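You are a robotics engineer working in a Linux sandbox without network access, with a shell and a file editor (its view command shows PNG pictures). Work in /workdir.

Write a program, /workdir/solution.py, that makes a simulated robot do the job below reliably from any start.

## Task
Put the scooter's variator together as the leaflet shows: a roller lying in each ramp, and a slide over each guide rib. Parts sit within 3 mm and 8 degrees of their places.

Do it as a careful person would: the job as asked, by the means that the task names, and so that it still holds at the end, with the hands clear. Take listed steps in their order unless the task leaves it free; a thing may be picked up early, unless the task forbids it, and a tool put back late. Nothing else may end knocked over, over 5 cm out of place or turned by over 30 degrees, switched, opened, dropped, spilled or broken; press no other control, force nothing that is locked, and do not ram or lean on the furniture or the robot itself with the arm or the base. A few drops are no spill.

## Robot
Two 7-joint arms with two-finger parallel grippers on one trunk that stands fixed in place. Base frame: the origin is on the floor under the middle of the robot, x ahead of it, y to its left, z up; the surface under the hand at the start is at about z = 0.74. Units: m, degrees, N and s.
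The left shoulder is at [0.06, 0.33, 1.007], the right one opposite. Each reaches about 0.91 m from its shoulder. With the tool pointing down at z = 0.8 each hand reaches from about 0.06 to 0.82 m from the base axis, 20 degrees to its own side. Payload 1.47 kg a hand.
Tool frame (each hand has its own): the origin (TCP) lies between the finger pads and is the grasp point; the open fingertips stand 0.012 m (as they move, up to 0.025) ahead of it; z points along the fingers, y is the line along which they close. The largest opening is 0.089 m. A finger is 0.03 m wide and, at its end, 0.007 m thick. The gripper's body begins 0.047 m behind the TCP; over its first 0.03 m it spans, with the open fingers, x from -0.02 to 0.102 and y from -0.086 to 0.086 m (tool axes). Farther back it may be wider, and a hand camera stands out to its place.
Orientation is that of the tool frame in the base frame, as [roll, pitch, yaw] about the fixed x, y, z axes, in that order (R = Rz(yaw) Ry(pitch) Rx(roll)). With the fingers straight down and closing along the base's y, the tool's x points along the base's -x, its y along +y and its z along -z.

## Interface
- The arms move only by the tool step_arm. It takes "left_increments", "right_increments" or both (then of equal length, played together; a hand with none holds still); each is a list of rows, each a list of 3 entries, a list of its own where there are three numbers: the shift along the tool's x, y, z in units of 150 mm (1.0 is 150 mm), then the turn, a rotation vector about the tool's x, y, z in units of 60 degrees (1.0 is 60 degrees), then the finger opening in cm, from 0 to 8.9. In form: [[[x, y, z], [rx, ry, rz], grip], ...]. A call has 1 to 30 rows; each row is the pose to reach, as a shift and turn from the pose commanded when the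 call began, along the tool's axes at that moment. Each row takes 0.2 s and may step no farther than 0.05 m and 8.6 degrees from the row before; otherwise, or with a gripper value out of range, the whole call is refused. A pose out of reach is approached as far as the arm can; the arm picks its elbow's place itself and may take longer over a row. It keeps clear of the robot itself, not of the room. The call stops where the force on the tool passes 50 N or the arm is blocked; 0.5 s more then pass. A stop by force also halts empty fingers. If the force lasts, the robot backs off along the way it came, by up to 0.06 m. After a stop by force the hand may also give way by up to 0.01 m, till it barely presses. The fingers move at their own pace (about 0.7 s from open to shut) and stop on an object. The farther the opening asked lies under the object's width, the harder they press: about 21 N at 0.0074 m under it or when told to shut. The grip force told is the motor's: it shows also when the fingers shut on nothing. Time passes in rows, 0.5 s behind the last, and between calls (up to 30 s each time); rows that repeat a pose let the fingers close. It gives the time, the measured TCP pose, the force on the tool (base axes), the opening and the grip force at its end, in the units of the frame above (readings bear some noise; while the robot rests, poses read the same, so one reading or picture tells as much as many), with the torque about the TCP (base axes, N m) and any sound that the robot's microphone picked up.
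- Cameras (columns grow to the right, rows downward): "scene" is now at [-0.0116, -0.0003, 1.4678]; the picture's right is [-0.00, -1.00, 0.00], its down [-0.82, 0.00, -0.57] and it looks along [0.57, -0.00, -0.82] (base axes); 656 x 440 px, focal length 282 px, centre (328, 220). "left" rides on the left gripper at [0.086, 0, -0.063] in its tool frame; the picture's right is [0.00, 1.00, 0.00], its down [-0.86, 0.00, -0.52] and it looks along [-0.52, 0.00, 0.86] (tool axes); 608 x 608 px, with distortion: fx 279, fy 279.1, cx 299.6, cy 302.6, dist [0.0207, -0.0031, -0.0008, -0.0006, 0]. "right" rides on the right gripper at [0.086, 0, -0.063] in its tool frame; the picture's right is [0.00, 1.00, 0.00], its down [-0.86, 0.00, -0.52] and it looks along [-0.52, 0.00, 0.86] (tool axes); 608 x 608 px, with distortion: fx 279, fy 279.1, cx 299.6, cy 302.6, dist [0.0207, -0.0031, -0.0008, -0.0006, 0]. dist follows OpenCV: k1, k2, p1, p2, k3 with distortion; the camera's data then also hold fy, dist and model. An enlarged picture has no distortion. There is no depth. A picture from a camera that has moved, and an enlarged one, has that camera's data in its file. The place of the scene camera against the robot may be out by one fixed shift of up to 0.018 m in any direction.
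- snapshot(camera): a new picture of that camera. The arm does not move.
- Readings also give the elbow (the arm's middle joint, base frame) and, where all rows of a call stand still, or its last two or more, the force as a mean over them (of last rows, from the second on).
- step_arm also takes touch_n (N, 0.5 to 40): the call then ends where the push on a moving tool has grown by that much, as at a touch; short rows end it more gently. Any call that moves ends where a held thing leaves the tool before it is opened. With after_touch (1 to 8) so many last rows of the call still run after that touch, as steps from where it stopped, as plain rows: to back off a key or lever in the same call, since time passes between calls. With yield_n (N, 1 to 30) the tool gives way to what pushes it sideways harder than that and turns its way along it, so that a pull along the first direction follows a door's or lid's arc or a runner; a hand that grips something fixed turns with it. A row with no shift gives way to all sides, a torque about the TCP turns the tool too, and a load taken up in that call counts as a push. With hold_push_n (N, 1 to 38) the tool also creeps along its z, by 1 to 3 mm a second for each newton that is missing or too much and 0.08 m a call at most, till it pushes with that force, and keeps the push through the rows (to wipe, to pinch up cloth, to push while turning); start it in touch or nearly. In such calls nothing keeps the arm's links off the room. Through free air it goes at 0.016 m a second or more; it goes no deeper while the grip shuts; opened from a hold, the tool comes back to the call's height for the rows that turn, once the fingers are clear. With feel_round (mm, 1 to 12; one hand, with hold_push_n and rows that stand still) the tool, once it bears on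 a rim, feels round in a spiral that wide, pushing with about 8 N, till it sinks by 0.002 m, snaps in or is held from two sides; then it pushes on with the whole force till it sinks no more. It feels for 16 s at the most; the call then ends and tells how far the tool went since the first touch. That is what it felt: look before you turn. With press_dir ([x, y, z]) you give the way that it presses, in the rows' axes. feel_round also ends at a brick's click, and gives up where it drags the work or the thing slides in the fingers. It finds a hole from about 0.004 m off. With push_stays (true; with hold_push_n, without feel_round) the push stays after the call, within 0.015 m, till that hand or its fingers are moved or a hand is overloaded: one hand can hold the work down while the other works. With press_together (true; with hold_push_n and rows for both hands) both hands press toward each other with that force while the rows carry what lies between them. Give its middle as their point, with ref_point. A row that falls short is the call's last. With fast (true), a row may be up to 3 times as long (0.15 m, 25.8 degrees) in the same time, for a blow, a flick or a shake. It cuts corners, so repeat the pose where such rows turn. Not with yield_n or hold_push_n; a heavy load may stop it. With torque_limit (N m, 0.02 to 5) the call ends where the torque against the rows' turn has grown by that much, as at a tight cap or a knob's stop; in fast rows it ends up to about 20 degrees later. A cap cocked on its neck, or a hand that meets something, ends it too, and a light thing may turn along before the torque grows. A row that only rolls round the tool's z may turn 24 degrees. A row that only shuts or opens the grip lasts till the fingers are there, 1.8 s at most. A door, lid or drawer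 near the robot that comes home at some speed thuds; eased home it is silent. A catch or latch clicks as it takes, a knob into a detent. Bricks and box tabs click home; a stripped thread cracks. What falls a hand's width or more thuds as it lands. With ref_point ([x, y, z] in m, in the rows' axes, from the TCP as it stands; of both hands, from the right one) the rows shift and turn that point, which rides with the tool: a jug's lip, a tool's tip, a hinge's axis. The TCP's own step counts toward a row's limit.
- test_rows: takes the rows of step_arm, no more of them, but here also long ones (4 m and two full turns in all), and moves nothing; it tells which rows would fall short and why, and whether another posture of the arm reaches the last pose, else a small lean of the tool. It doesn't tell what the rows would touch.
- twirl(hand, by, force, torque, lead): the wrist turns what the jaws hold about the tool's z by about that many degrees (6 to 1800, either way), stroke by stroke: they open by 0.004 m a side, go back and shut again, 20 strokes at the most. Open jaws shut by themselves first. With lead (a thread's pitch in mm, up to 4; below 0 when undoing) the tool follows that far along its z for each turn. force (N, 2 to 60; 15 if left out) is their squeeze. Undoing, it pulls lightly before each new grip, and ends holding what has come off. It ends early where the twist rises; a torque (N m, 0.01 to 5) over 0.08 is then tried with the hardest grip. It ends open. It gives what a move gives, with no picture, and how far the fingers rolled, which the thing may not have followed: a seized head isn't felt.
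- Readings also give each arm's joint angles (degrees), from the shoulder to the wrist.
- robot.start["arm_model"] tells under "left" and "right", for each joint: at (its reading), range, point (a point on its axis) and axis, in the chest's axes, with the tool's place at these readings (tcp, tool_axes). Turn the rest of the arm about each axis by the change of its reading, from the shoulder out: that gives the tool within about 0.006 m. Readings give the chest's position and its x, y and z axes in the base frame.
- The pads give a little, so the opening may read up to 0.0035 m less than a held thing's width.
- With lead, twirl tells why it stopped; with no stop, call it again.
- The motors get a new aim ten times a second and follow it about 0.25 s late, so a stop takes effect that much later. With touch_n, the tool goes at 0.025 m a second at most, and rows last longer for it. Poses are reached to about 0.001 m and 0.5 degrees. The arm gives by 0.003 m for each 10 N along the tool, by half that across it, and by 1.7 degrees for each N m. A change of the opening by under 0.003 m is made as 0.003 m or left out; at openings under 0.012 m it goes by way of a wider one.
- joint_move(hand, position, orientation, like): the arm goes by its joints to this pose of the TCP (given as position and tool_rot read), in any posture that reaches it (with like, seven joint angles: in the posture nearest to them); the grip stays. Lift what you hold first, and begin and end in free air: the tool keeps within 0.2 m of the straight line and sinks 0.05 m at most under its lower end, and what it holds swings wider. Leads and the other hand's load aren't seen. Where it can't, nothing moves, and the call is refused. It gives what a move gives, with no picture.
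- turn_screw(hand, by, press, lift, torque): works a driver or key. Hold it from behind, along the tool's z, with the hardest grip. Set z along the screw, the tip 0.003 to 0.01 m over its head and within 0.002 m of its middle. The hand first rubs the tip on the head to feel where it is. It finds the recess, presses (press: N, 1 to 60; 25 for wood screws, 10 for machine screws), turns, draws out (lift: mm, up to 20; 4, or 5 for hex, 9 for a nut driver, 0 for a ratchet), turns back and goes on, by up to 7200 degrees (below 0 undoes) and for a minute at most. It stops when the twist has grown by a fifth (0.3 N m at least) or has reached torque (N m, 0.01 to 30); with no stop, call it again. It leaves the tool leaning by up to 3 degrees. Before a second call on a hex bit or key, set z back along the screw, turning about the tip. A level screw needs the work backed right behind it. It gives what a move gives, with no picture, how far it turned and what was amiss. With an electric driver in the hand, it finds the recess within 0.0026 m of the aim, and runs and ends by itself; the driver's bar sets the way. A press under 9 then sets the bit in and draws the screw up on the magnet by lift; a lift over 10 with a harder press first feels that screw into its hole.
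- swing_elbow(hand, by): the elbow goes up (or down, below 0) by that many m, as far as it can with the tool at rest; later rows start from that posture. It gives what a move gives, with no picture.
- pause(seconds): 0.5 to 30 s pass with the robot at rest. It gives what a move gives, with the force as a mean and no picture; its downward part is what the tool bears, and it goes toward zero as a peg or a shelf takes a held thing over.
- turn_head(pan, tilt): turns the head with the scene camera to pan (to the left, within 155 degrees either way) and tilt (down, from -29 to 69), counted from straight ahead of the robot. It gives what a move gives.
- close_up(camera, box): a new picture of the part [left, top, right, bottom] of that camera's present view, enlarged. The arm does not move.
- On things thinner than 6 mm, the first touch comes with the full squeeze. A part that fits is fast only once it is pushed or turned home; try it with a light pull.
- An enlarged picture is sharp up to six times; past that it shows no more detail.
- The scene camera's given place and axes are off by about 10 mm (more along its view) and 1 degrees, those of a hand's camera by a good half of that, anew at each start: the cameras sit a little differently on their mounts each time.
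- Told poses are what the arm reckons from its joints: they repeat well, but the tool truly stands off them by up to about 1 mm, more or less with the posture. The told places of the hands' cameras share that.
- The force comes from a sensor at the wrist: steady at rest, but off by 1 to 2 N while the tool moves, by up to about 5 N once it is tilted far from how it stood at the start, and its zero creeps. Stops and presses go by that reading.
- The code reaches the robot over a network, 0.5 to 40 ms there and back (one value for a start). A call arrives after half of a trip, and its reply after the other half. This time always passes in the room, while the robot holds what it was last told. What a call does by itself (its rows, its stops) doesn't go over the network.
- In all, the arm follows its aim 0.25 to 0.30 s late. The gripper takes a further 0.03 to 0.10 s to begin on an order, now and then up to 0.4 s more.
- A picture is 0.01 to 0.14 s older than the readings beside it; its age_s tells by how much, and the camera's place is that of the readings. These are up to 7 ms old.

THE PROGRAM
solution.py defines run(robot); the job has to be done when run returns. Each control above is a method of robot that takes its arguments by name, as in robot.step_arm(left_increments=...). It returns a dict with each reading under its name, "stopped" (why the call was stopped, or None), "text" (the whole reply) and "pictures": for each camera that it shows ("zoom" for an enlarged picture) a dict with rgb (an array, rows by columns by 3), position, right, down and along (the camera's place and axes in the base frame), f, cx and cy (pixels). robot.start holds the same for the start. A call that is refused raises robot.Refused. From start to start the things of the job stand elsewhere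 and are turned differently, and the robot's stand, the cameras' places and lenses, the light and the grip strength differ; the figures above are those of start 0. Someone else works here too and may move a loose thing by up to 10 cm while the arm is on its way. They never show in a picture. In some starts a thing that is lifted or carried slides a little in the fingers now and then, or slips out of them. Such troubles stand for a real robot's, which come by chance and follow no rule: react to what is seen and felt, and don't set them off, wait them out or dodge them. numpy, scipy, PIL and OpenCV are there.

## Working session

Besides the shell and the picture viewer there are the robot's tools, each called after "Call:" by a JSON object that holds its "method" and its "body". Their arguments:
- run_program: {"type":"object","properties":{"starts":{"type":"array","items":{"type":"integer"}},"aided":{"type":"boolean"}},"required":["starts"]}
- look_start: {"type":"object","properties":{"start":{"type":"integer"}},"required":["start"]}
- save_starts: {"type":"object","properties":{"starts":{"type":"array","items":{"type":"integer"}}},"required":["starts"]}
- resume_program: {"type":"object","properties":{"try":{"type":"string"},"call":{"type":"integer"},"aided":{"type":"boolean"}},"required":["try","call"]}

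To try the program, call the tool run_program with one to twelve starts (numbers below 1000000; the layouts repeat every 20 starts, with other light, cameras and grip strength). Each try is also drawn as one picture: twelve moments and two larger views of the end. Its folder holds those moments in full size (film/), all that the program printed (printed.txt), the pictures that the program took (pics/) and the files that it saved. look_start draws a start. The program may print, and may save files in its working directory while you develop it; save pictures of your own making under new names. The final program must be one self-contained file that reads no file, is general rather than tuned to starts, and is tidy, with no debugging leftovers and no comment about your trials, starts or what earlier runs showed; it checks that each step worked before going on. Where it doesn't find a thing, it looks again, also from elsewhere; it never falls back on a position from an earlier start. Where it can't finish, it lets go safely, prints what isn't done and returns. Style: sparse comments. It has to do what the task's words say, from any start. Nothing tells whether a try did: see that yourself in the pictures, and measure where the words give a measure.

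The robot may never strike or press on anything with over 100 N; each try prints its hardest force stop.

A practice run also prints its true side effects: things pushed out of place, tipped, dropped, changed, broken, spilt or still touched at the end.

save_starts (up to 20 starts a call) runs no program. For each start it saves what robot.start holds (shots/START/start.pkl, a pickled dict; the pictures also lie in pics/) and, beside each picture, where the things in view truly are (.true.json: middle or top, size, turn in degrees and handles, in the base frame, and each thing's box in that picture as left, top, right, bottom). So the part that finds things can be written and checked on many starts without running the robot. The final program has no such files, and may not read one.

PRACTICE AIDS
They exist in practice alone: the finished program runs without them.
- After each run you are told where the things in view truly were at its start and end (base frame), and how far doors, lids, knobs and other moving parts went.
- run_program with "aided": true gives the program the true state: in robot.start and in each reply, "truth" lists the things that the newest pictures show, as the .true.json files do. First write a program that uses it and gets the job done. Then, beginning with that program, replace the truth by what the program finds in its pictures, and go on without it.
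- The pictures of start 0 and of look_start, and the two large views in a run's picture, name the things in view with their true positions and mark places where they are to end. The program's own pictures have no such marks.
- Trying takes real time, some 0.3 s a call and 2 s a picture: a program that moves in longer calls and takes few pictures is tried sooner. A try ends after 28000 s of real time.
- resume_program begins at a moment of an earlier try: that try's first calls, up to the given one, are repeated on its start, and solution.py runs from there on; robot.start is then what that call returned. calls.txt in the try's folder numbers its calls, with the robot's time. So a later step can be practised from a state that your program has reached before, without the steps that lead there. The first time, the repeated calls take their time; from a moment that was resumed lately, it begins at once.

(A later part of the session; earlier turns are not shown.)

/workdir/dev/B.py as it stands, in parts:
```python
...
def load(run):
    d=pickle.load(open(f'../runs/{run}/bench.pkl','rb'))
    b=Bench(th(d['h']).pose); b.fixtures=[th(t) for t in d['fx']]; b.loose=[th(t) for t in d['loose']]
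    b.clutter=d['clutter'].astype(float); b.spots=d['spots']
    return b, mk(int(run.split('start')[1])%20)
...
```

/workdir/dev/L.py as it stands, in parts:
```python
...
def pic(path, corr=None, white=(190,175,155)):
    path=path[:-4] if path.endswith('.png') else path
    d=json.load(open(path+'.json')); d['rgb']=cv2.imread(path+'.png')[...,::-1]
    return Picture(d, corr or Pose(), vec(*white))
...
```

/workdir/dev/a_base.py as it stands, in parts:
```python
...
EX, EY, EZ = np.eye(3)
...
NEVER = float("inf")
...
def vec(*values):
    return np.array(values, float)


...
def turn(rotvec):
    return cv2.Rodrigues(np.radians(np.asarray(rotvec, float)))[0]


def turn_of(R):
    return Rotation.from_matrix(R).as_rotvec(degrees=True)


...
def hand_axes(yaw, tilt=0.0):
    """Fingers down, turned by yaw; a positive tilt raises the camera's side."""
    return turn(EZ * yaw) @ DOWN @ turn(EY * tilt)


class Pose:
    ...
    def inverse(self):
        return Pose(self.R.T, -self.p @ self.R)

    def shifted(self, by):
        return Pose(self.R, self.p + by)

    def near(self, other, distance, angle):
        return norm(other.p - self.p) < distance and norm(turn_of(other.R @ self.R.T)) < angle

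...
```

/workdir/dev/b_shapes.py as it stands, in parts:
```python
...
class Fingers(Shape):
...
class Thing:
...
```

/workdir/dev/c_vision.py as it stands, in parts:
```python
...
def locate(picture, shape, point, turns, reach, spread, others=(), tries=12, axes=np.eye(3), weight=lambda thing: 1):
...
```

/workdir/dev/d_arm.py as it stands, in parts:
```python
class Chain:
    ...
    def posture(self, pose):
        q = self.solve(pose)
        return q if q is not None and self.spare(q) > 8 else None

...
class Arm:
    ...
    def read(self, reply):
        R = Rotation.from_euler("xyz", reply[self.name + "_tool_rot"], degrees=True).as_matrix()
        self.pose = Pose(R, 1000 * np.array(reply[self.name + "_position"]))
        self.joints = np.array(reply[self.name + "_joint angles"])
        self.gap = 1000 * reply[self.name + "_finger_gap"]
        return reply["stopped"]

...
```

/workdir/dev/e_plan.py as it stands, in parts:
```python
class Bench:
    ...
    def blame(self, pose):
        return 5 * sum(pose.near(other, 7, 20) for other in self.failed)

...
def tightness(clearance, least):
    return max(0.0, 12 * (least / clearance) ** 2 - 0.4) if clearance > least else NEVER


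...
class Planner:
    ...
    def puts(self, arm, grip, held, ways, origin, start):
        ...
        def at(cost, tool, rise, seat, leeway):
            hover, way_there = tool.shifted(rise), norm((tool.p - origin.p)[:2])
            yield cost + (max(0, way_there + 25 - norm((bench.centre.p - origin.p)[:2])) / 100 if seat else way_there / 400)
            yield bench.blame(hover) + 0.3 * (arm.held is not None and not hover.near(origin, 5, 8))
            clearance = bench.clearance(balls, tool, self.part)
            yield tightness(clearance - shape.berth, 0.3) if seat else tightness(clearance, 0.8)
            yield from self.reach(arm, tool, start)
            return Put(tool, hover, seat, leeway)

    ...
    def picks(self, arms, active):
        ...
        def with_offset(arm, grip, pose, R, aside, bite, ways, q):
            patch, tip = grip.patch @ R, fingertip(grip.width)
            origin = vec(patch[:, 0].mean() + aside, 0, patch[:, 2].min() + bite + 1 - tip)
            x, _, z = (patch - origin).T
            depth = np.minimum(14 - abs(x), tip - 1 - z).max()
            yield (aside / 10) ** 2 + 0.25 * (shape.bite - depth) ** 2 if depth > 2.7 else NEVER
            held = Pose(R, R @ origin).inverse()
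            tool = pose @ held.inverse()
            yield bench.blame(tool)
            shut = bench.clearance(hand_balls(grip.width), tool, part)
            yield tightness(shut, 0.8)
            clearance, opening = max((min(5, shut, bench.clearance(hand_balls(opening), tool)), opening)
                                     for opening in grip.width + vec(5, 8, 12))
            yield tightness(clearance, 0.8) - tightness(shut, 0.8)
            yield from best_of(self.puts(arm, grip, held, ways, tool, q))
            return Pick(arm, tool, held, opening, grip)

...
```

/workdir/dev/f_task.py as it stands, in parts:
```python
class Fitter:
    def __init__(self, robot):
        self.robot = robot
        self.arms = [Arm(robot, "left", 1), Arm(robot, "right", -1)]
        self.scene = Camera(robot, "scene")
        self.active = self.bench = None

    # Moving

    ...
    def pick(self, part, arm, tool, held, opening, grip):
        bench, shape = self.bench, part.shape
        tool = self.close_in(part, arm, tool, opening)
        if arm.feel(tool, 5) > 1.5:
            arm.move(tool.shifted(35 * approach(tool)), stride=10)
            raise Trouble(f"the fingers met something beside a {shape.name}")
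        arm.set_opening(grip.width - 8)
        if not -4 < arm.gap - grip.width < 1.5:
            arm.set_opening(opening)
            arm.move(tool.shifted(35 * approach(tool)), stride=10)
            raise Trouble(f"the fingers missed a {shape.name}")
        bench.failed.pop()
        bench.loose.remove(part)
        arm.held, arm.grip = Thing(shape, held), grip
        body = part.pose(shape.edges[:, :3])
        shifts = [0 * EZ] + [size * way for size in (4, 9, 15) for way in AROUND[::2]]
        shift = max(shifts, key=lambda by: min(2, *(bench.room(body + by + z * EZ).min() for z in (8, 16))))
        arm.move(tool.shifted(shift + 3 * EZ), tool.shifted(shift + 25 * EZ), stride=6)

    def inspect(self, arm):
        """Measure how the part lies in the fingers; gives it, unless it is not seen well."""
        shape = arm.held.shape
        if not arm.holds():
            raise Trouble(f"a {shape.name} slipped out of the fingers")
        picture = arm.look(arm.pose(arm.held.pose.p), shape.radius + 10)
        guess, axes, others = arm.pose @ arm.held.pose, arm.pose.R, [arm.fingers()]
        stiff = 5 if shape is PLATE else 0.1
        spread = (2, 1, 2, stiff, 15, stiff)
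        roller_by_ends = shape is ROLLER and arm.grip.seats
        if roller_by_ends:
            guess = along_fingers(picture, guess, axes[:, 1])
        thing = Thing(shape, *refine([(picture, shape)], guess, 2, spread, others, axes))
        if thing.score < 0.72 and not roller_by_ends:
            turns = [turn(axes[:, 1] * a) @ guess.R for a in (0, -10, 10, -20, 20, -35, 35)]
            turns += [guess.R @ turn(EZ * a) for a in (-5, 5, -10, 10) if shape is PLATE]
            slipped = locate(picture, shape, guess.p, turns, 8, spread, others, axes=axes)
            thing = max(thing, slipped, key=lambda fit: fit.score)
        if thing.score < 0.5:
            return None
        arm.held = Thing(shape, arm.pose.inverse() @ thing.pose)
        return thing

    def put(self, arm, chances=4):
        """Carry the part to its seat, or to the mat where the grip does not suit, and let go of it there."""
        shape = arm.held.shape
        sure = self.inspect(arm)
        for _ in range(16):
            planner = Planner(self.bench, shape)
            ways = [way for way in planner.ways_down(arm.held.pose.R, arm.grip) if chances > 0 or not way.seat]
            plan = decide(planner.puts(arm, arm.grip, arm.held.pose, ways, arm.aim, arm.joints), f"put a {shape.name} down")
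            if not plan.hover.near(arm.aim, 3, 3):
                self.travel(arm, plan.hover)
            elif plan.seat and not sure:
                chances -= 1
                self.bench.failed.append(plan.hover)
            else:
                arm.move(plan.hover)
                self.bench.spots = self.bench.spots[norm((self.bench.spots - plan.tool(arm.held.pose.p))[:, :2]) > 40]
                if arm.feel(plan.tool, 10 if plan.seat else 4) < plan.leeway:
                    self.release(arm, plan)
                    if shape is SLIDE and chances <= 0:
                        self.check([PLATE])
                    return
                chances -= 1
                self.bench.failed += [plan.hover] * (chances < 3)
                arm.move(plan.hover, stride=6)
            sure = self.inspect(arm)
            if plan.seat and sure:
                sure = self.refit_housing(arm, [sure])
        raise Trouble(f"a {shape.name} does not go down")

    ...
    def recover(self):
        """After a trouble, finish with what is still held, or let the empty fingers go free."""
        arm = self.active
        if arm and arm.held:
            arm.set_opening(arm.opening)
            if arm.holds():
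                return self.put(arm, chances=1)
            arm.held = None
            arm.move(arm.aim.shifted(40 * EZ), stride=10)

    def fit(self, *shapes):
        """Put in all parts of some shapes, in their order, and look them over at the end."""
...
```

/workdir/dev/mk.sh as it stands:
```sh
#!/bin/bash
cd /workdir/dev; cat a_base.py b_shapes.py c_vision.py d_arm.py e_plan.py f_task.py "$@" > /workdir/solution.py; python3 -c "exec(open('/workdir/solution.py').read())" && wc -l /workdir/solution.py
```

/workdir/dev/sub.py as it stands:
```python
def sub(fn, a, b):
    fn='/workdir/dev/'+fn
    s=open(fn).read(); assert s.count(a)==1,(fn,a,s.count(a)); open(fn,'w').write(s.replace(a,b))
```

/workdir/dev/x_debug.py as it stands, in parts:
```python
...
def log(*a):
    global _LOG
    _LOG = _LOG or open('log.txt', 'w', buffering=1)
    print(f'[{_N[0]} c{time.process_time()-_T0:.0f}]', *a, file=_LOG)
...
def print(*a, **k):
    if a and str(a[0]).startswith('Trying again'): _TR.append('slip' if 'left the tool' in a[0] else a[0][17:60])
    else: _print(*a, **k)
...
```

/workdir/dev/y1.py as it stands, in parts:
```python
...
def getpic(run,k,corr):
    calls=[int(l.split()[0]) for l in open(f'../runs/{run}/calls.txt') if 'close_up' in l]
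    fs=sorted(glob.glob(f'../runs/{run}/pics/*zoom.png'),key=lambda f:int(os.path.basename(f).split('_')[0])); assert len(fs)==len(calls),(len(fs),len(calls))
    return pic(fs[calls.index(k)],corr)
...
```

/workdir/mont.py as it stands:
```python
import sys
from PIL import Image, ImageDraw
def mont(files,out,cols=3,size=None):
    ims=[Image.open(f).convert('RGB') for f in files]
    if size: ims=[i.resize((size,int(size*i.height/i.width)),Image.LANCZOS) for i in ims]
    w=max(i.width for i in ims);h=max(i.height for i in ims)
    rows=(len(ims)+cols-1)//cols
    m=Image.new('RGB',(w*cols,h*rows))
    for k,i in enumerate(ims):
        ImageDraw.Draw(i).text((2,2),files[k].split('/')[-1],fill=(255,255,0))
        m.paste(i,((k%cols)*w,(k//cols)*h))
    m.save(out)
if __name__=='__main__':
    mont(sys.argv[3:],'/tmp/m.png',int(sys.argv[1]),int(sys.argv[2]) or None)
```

```bash
cd /workdir; grep "^\[\(24[0-9]\|25[0-9]\|26[0-9]\|27[0-9]\|28[0-9]\|29[0-9]\|30[0-9]\) " runs/032_start65/log.txt | grep -v "inspect \|refit" | cut -c1-150 | head -42; grep "plan take a sleeve\|plan take a ramp" runs/032_start6[56]/log.txt | cut -c1-170; python3 mont.py 4 390 runs/032_start65/f24[0-9]_{exam,clos,insp}.jpg runs/032_start65/f25[147]_insp.jpg runs/032_start65/f26[04]_insp.jpg
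```

```text
[242 c97]     examine Slide [513.6 -94.6 756.8] up[-0.01, -0.01, 1.0] yaw-76 s0.92 c1.0 d [-1.6  0.7  1.8] 
[242 c102]   plan take a slide cost32.8 4.9s right [ 523.1 -110.4  781.6] yaw-256 tilt-15 roll12 w17.7 open22.7 clr1.0
[244 c102]     close_i s0.91 c1.0 d [ 0.7 -0.8 -0.4] [-0.   0.   0.1]
[246 c102] feel left0.0 err[ 0.1 -1.  -0. ] F[-0.5, -0.3, -0.3] q[ 20.  30.  -1. 107.  20.  55.  83.]
[247 c102] set_opening 9.7 gap18.1 F[-0.5, -0.2, -0.3] sq22.7
[249 c103]   plan put a slide down cost1.9 0.0s [536.5  -5.6 819.3] yaw-150 tilt-15 roll-0 seatTrue clr5.7
[251 c103]   plan put a slide down cost0.9 0.0s [536.5  -5.6 819.3] yaw-150 tilt-15 roll-0 seatTrue clr5.7
[252 c104]   plan put a slide down cost2.2 0.0s [436.5  -5.  819.3] yaw-30 tilt-15 roll0 seatTrue clr6.4
[255 c105]   plan put a slide down cost0.9 0.0s [444.1 -10.7 828.2] yaw-30 tilt17 roll0 seatTrue clr9.0
[258 c107]   plan put a slide down cost2.4 0.0s [462.  -21.1 827.9] yaw-30 tilt52 roll0 seatTrue clr9.4
[260 c107]   plan put a slide down cost2.1 0.0s [462.  -21.1 827.9] yaw-30 tilt52 roll0 seatTrue clr9.4
[261 c108]   plan put a slide down cost3.2 0.0s [511.5 -21.7 827.9] yaw-150 tilt52 roll0 seatTrue clr9.4
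[261 c109]   plan get there cost5.3 0.9s 2 z983 None
[263 c109]   plan put a slide down cost2.1 0.0s [511.5 -21.7 827.9] yaw-150 tilt52 roll0 seatTrue clr9.4
[265 c111]   plan put a slide down cost7.0 0.0s [510.7 -22.2 828.4] yaw-150 tilt52 roll0 seatTrue clr9.6
[266 c111]   plan put a slide down cost17.1 0.2s [297.7 186.8 783.8] yaw-105 tilt52 roll0 seatFalse clr18.6
[268 c112]   plan put a slide down cost16.0 0.0s [297.7 186.8 783.8] yaw-105 tilt52 roll0 seatFalse clr18.6
[270 c112] feel left0.0 err[ 0.6 -0.1 -0.3] F[-0.3, 0.4, 0.0] q[ 42.  38.  18. 137. -10. -43. -13.]
[271 c112] set_opening 20.099999999999998 gap19.9 F[-0.3, 0.3, -0.1] sq0.1
[273 c112]   plan look there cost5.9 0.1s left [308.8 201.9 866.5] yaw20 tilt15 roll0
[277 c115]     examine Slide [295.6 191.5 746.1] up[1.0, 0.0, -0.0] yaw-65 s0.88 c1.0 d [-5.  -7.4 -1.8] 
[277 c116]   plan look there cost12.3 1.5s left [464.3 -35.  901.2] yaw0 tilt0 roll0
[281 c117]     confirm s0.78 c1.0 d [0.1 0.1 0.1] [-0.1  0.2  0.1]
[281 c117] note Slide r40.06 a-119.8 z53.68 zaxis-10.2/0.2 yaw-120.0 SEATED
[281 c117]   plan look there cost4.9 0.1s left [325.6 216.7 858.4] yaw40 tilt30 roll0
[283 c118]     examine Slide [295.6 191.6 746.7] up[1.0, 0.02, -0.03] yaw-86 s0.95 c1.0 d [-0.1  0.   0.6] 
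[283 c118]   plan take a slide cost15.4 0.2s right [283.5 170.5 765.1] yaw-120 tilt60 roll0 w17.7 open29.7 clr1.5
[284 c119]   plan get there cost6.2 1.6s 3 z1062 None
[287 c120]     close_i s0.94 c1.0 d [ 0.5 -0.8 -0.2] [-0.   0.  -0.4]
[289 c120] feel left0.0 err[0.4 0.1 0.7] F[-1.0, -0.1, 2.8] q[106.  56. -38. 139.   2. -62.  37.]
[290 c120] set_opening 9.7 gap17.7 F[-0.3, 0.4, 2.8] sq28.1
[292 c120]   plan put a slide down cost2.4 0.0s [435.2  -4.7 820. ] yaw-30 tilt-30 roll-0 seatTrue clr8.0
[292 c121]   plan get there cost6.5 1.3s 3 z895 None
[298 c122]   plan put a slide down cost1.8 0.0s [435.2  -5.7 819.4] yaw-30 tilt-30 roll-0 seatTrue clr8.1
[300 c122] feel left0.0 err[ 0.6 -0.4  0.2] F[-0.5, 0.2, -0.5] q[-70. -33. 118. 129.  -2.  31. -95.]
[301 c122] set_opening 20.099999999999998 gap20.3 F[-0.7, -0.2, -0.3] sq0.1
[304 c122]     confirm s0.79 c1.0 d [ 0.2 -0.1  0.4] [1.2 1.6 0.4]
[304 c122] note Slide r39.96 a120.0 z54.03 zaxis-64.4/1.9 yaw119.9 SEATED
[304 c122]   plan look there cost6.6 0.0s right [506.5  40.1 871.8] yaw-40 tilt0 roll0
[309 c124]     examine Slide [522.3  25.5 756.8] up[-0.0, 0.0, 1.0] yaw-100 s0.95 c1.0 d [-1.3 -0.2  1.8] 
[309 c125]   plan take a slide cost3.9 1.0s right [524.   35.2 782.8] yaw80 tilt-0 roll0 w17.7 open22.7 clr1.9
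runs/032_start65/log.txt:[38 c44]   plan take a sleeve cost4.9 5.0s left [ 298.7 -344.   793.3] yaw-11 tilt0 roll0 w24 open36.0 clr6.0
runs/032_start65/log.txt:[67 c71]   plan take a sleeve cost5.2 3.9s right [ 304.4 -354.9  792.1] yaw-181 tilt-15 roll0 w24 open36.0 clr6.0
runs/032_start65/log.txt:[203 c91]   plan take a ramp plate cost0.5 0.1s right [ 520.7 -266.7  786.6] yaw-84 tilt8 roll1 w28 open40.0 clr4.9
runs/032_start66/log.txt:[39 c35]   plan take a sleeve cost11.9 0.5s right [ 476.8 -189.1  770.5] yaw-177 tilt-30 roll-0 w24 open36.0 clr3.9
runs/032_start66/log.txt:[212 c85]   plan take a ramp plate cost1.3 0.6s left [692.9 -16.2 784.2] yaw-212 tilt1 roll-7 w28 open40.0 clr4.9
runs/032_start66/log.txt:[253 c116]   plan take a ramp plate cost0.8 0.3s right [665.9 -48.5 791. ] yaw-65 tilt16 roll-2 w28 open40.0 clr4.9
runs/032_start66/log.txt:[275 c122]   plan take a ramp plate cost0.3 0.2s right [637.2  65.5 819.8] yaw-69 tilt0 roll0 w28 open40.0 clr4.9
```

View /tmp/m.png

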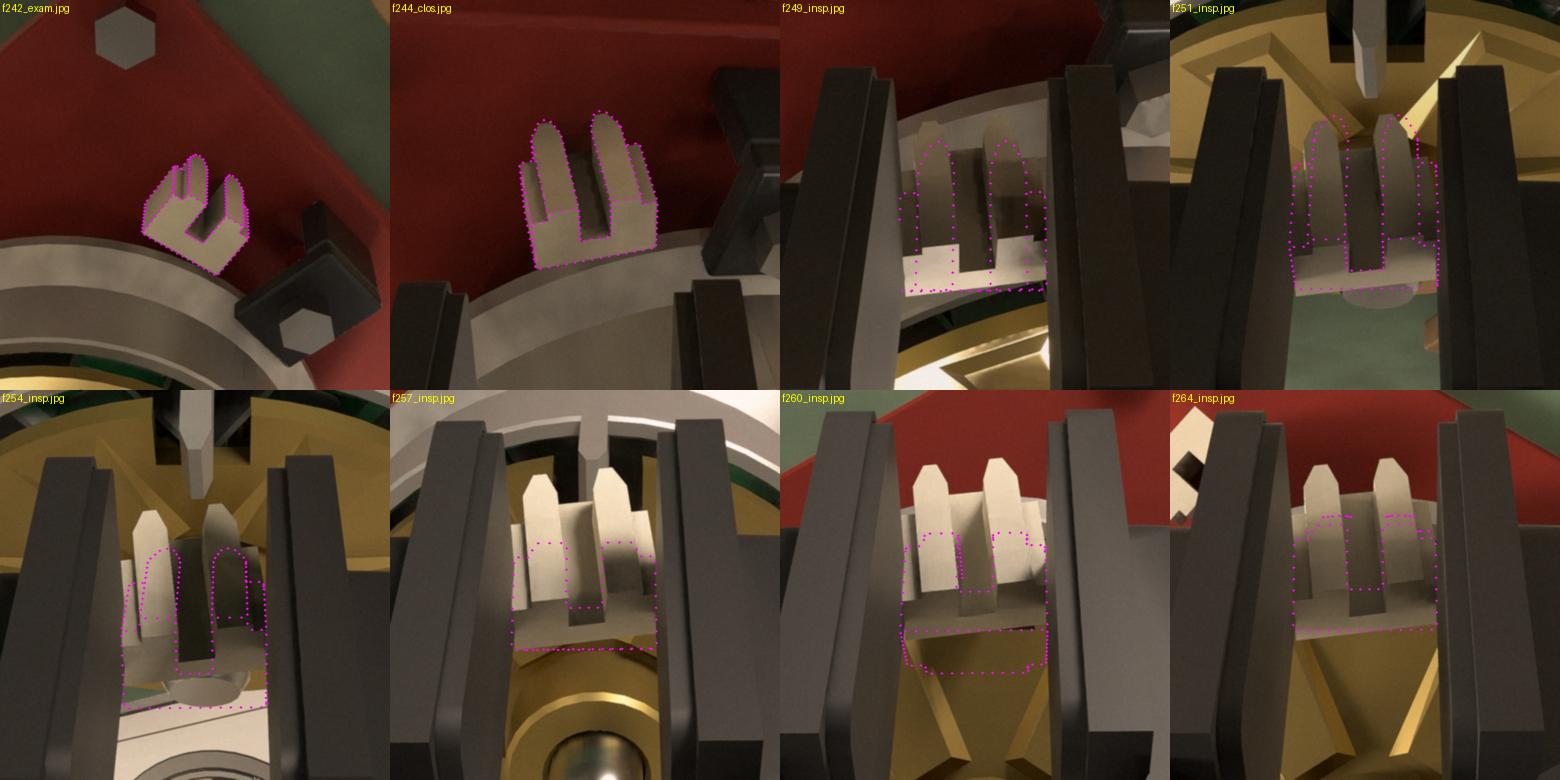

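```bash
cd /workdir/dev; python3 - <<'E'
from sub import sub
sub('f_task.py',"""        stiff = 5 if shape is PLATE else 0.1
        spread = (2, 1, 2, stiff, 15, stiff)
""","""        square, askew = (2, 1, 2, 0.1, 15, 0.1), (2, 1, 2, 5, 15, 5)
""")
sub('f_task.py',"guess, 2, spread, others, axes))\n        if thing.score < 0.72","guess, 2, askew if shape is PLATE else square, others, axes))\n        if thing.score < 0.72")
sub('f_task.py',"""            turns += [guess.R @ turn(EZ * a) for a in (-5, 5, -10, 10) if shape is PLATE]
            slipped = locate(picture, shape, guess.p, turns, 8, spread, others, axes=axes)
            thing = max(thing, slipped, key=lambda fit: fit.score)
""","""            turns += [guess.R @ turn(axis * a) for axis in (EX, EZ) for a in (-5, 5, -10, 10) if shape in (PLATE, SLIDE)]
            slipped = locate(picture, shape, guess.p, turns, 8, askew if shape in (PLATE, SLIDE) else square, others, axes=axes)
            if slipped.score > max(thing.score, 0.56):
                thing = slipped
""")
sub('e_plan.py',"""            yield tightness(clearance, 0.8) - tightness(shut, 0.8)
""","""            yield tightness(clearance, 0.8) - tightness(shut, 0.8)
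            yield 4 * (arm.chain.posture(tool.shifted(85 * EZ)) is None)
""")
E
cat > z2.py <<'E'
from y1 import *
import types
run='032_start65'; txt=open(f'../runs/{run}/log.txt').read()
V=[[vec(*m.split()) for m in re.findall(r'\[([-\d. ,e]+)\]',l)] for l in txt.splitlines() if 'calibrate True' in l][1]
corr=Pose(turn(V[1]),V[0]); st=pickle.load(open('../shots/65/start.pkl','rb'))
P=Pose(Rotation.from_euler('xyz',st['right_tool_rot'],degrees=True).as_matrix(),1000*np.array(st['right_position']))
told=P.inverse()@pic(f'../runs/{run}/pics/000_right.png').told
ims=[]
for k in (249,251,254,257,260,264):
    p=getpic(run,k,corr); tool=p.told@told.inverse()
    if k==249:
        seat=Pose(turn(EZ*30),(487+40.15*.866,-35+20.07,793.3)); held=Pose(hand_axes(-150,-15),(536.5,-5.6,819.3)).inverse()@seat
    arm=types.SimpleNamespace(held=Thing(SLIDE,held),holds=lambda:1,look=lambda *a:p,pose=tool,fingers=lambda:Thing(Fingers(18),tool),grip=SLIDE.grips[0])
    t=Fitter.inspect(None,arm); print(k,t and round(t.score,2),arm.held.pose.p,turn_of(arm.held.pose.R@held.R.T))
E
```

```text
(no output)
```

Call:
{"method": "save_starts", "body": {"starts": [65]}}

```text
shots/65: start.pkl, pics/000_scene.true.json, pics/000_right.true.json, pics/000_left.true.json
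```

```bash
cd /workdir/dev; python3 z2.py
```

```text
249 0.87 [-11.6  -1.   30.1] [ 8.3 -0.6  0.5]
251 0.84 [-11.7  -0.9  30.2] [ 8.2 -0.3  0.5]
254 0.83 [-11.4  -1.   30. ] [8.2 0.  0.4]
257 0.8 [-11.   -0.9  29.7] [7.9 0.1 0.2]
260 0.82 [-11.2  -0.9  29.8] [7.9 0.1 0.2]
264 0.8 [-11.4  -0.9  30. ] [8.  0.  0.6]
```

```bash
cd /workdir/dev; python3 - <<'E'
from sub import sub
sub('e_plan.py',"            yield bench.blame(hover) + 0.3 * (arm.held is not None and not hover.near(origin, 5, 8))\n",
"            yield min(bench.blame(hover), 8 if seat else NEVER) + 0.3 * (arm.held is not None and not hover.near(origin, 5, 8))\n")
sub('f_task.py',"        self.active = self.bench = None\n","        self.active = self.bench = None\n        self.chances = 0\n")
sub('f_task.py',"        arm.held, arm.grip = Thing(shape, held), grip\n","        arm.held, arm.grip, self.chances = Thing(shape, held), grip, 4\n")
sub('f_task.py','''    def put(self, arm, chances=4):
        """Carry the part to its seat, or to the mat where the grip does not suit, and let go of it there."""''','''    def put(self, arm):
        """Carry the part to its seat and let go; to the mat instead if the grip does not suit or has had its chances."""''')
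sub('f_task.py',"if chances > 0 or","if self.chances > 0 or")
sub('f_task.py',"""                chances -= 1
                self.bench.failed.append""","""                self.chances -= 1
                self.bench.failed.append""")
sub('f_task.py',"and chances <= 0:","and self.chances <= 0:")
sub('f_task.py',"""                chances -= 1
                self.bench.failed += [plan.hover] * (chances < 3)""","""                self.chances -= 1
                self.bench.failed += [plan.hover] * (self.chances < 3)""")
sub('f_task.py',"""                return self.put(arm, chances=1)""","""                self.chances -= 1
                return self.put(arm)""")
E
grep -n chances f_task.py; ./mk.sh x_debug.py
```

```text
9:        self.chances = 0
300:        arm.held, arm.grip, self.chances = Thing(shape, held), grip, 4
330:        """Carry the part to its seat and let go; to the mat instead if the grip does not suit or has had its chances."""
335:            ways = [way for way in planner.ways_down(arm.held.pose.R, arm.grip) if self.chances > 0 or not way.seat]
340:                self.chances -= 1
347:                    if shape is SLIDE and self.chances <= 0:
350:                self.chances -= 1
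351:                self.bench.failed += [plan.hover] * (self.chances < 3)
375:                self.chances -= 1
1876 /workdir/solution.py
```

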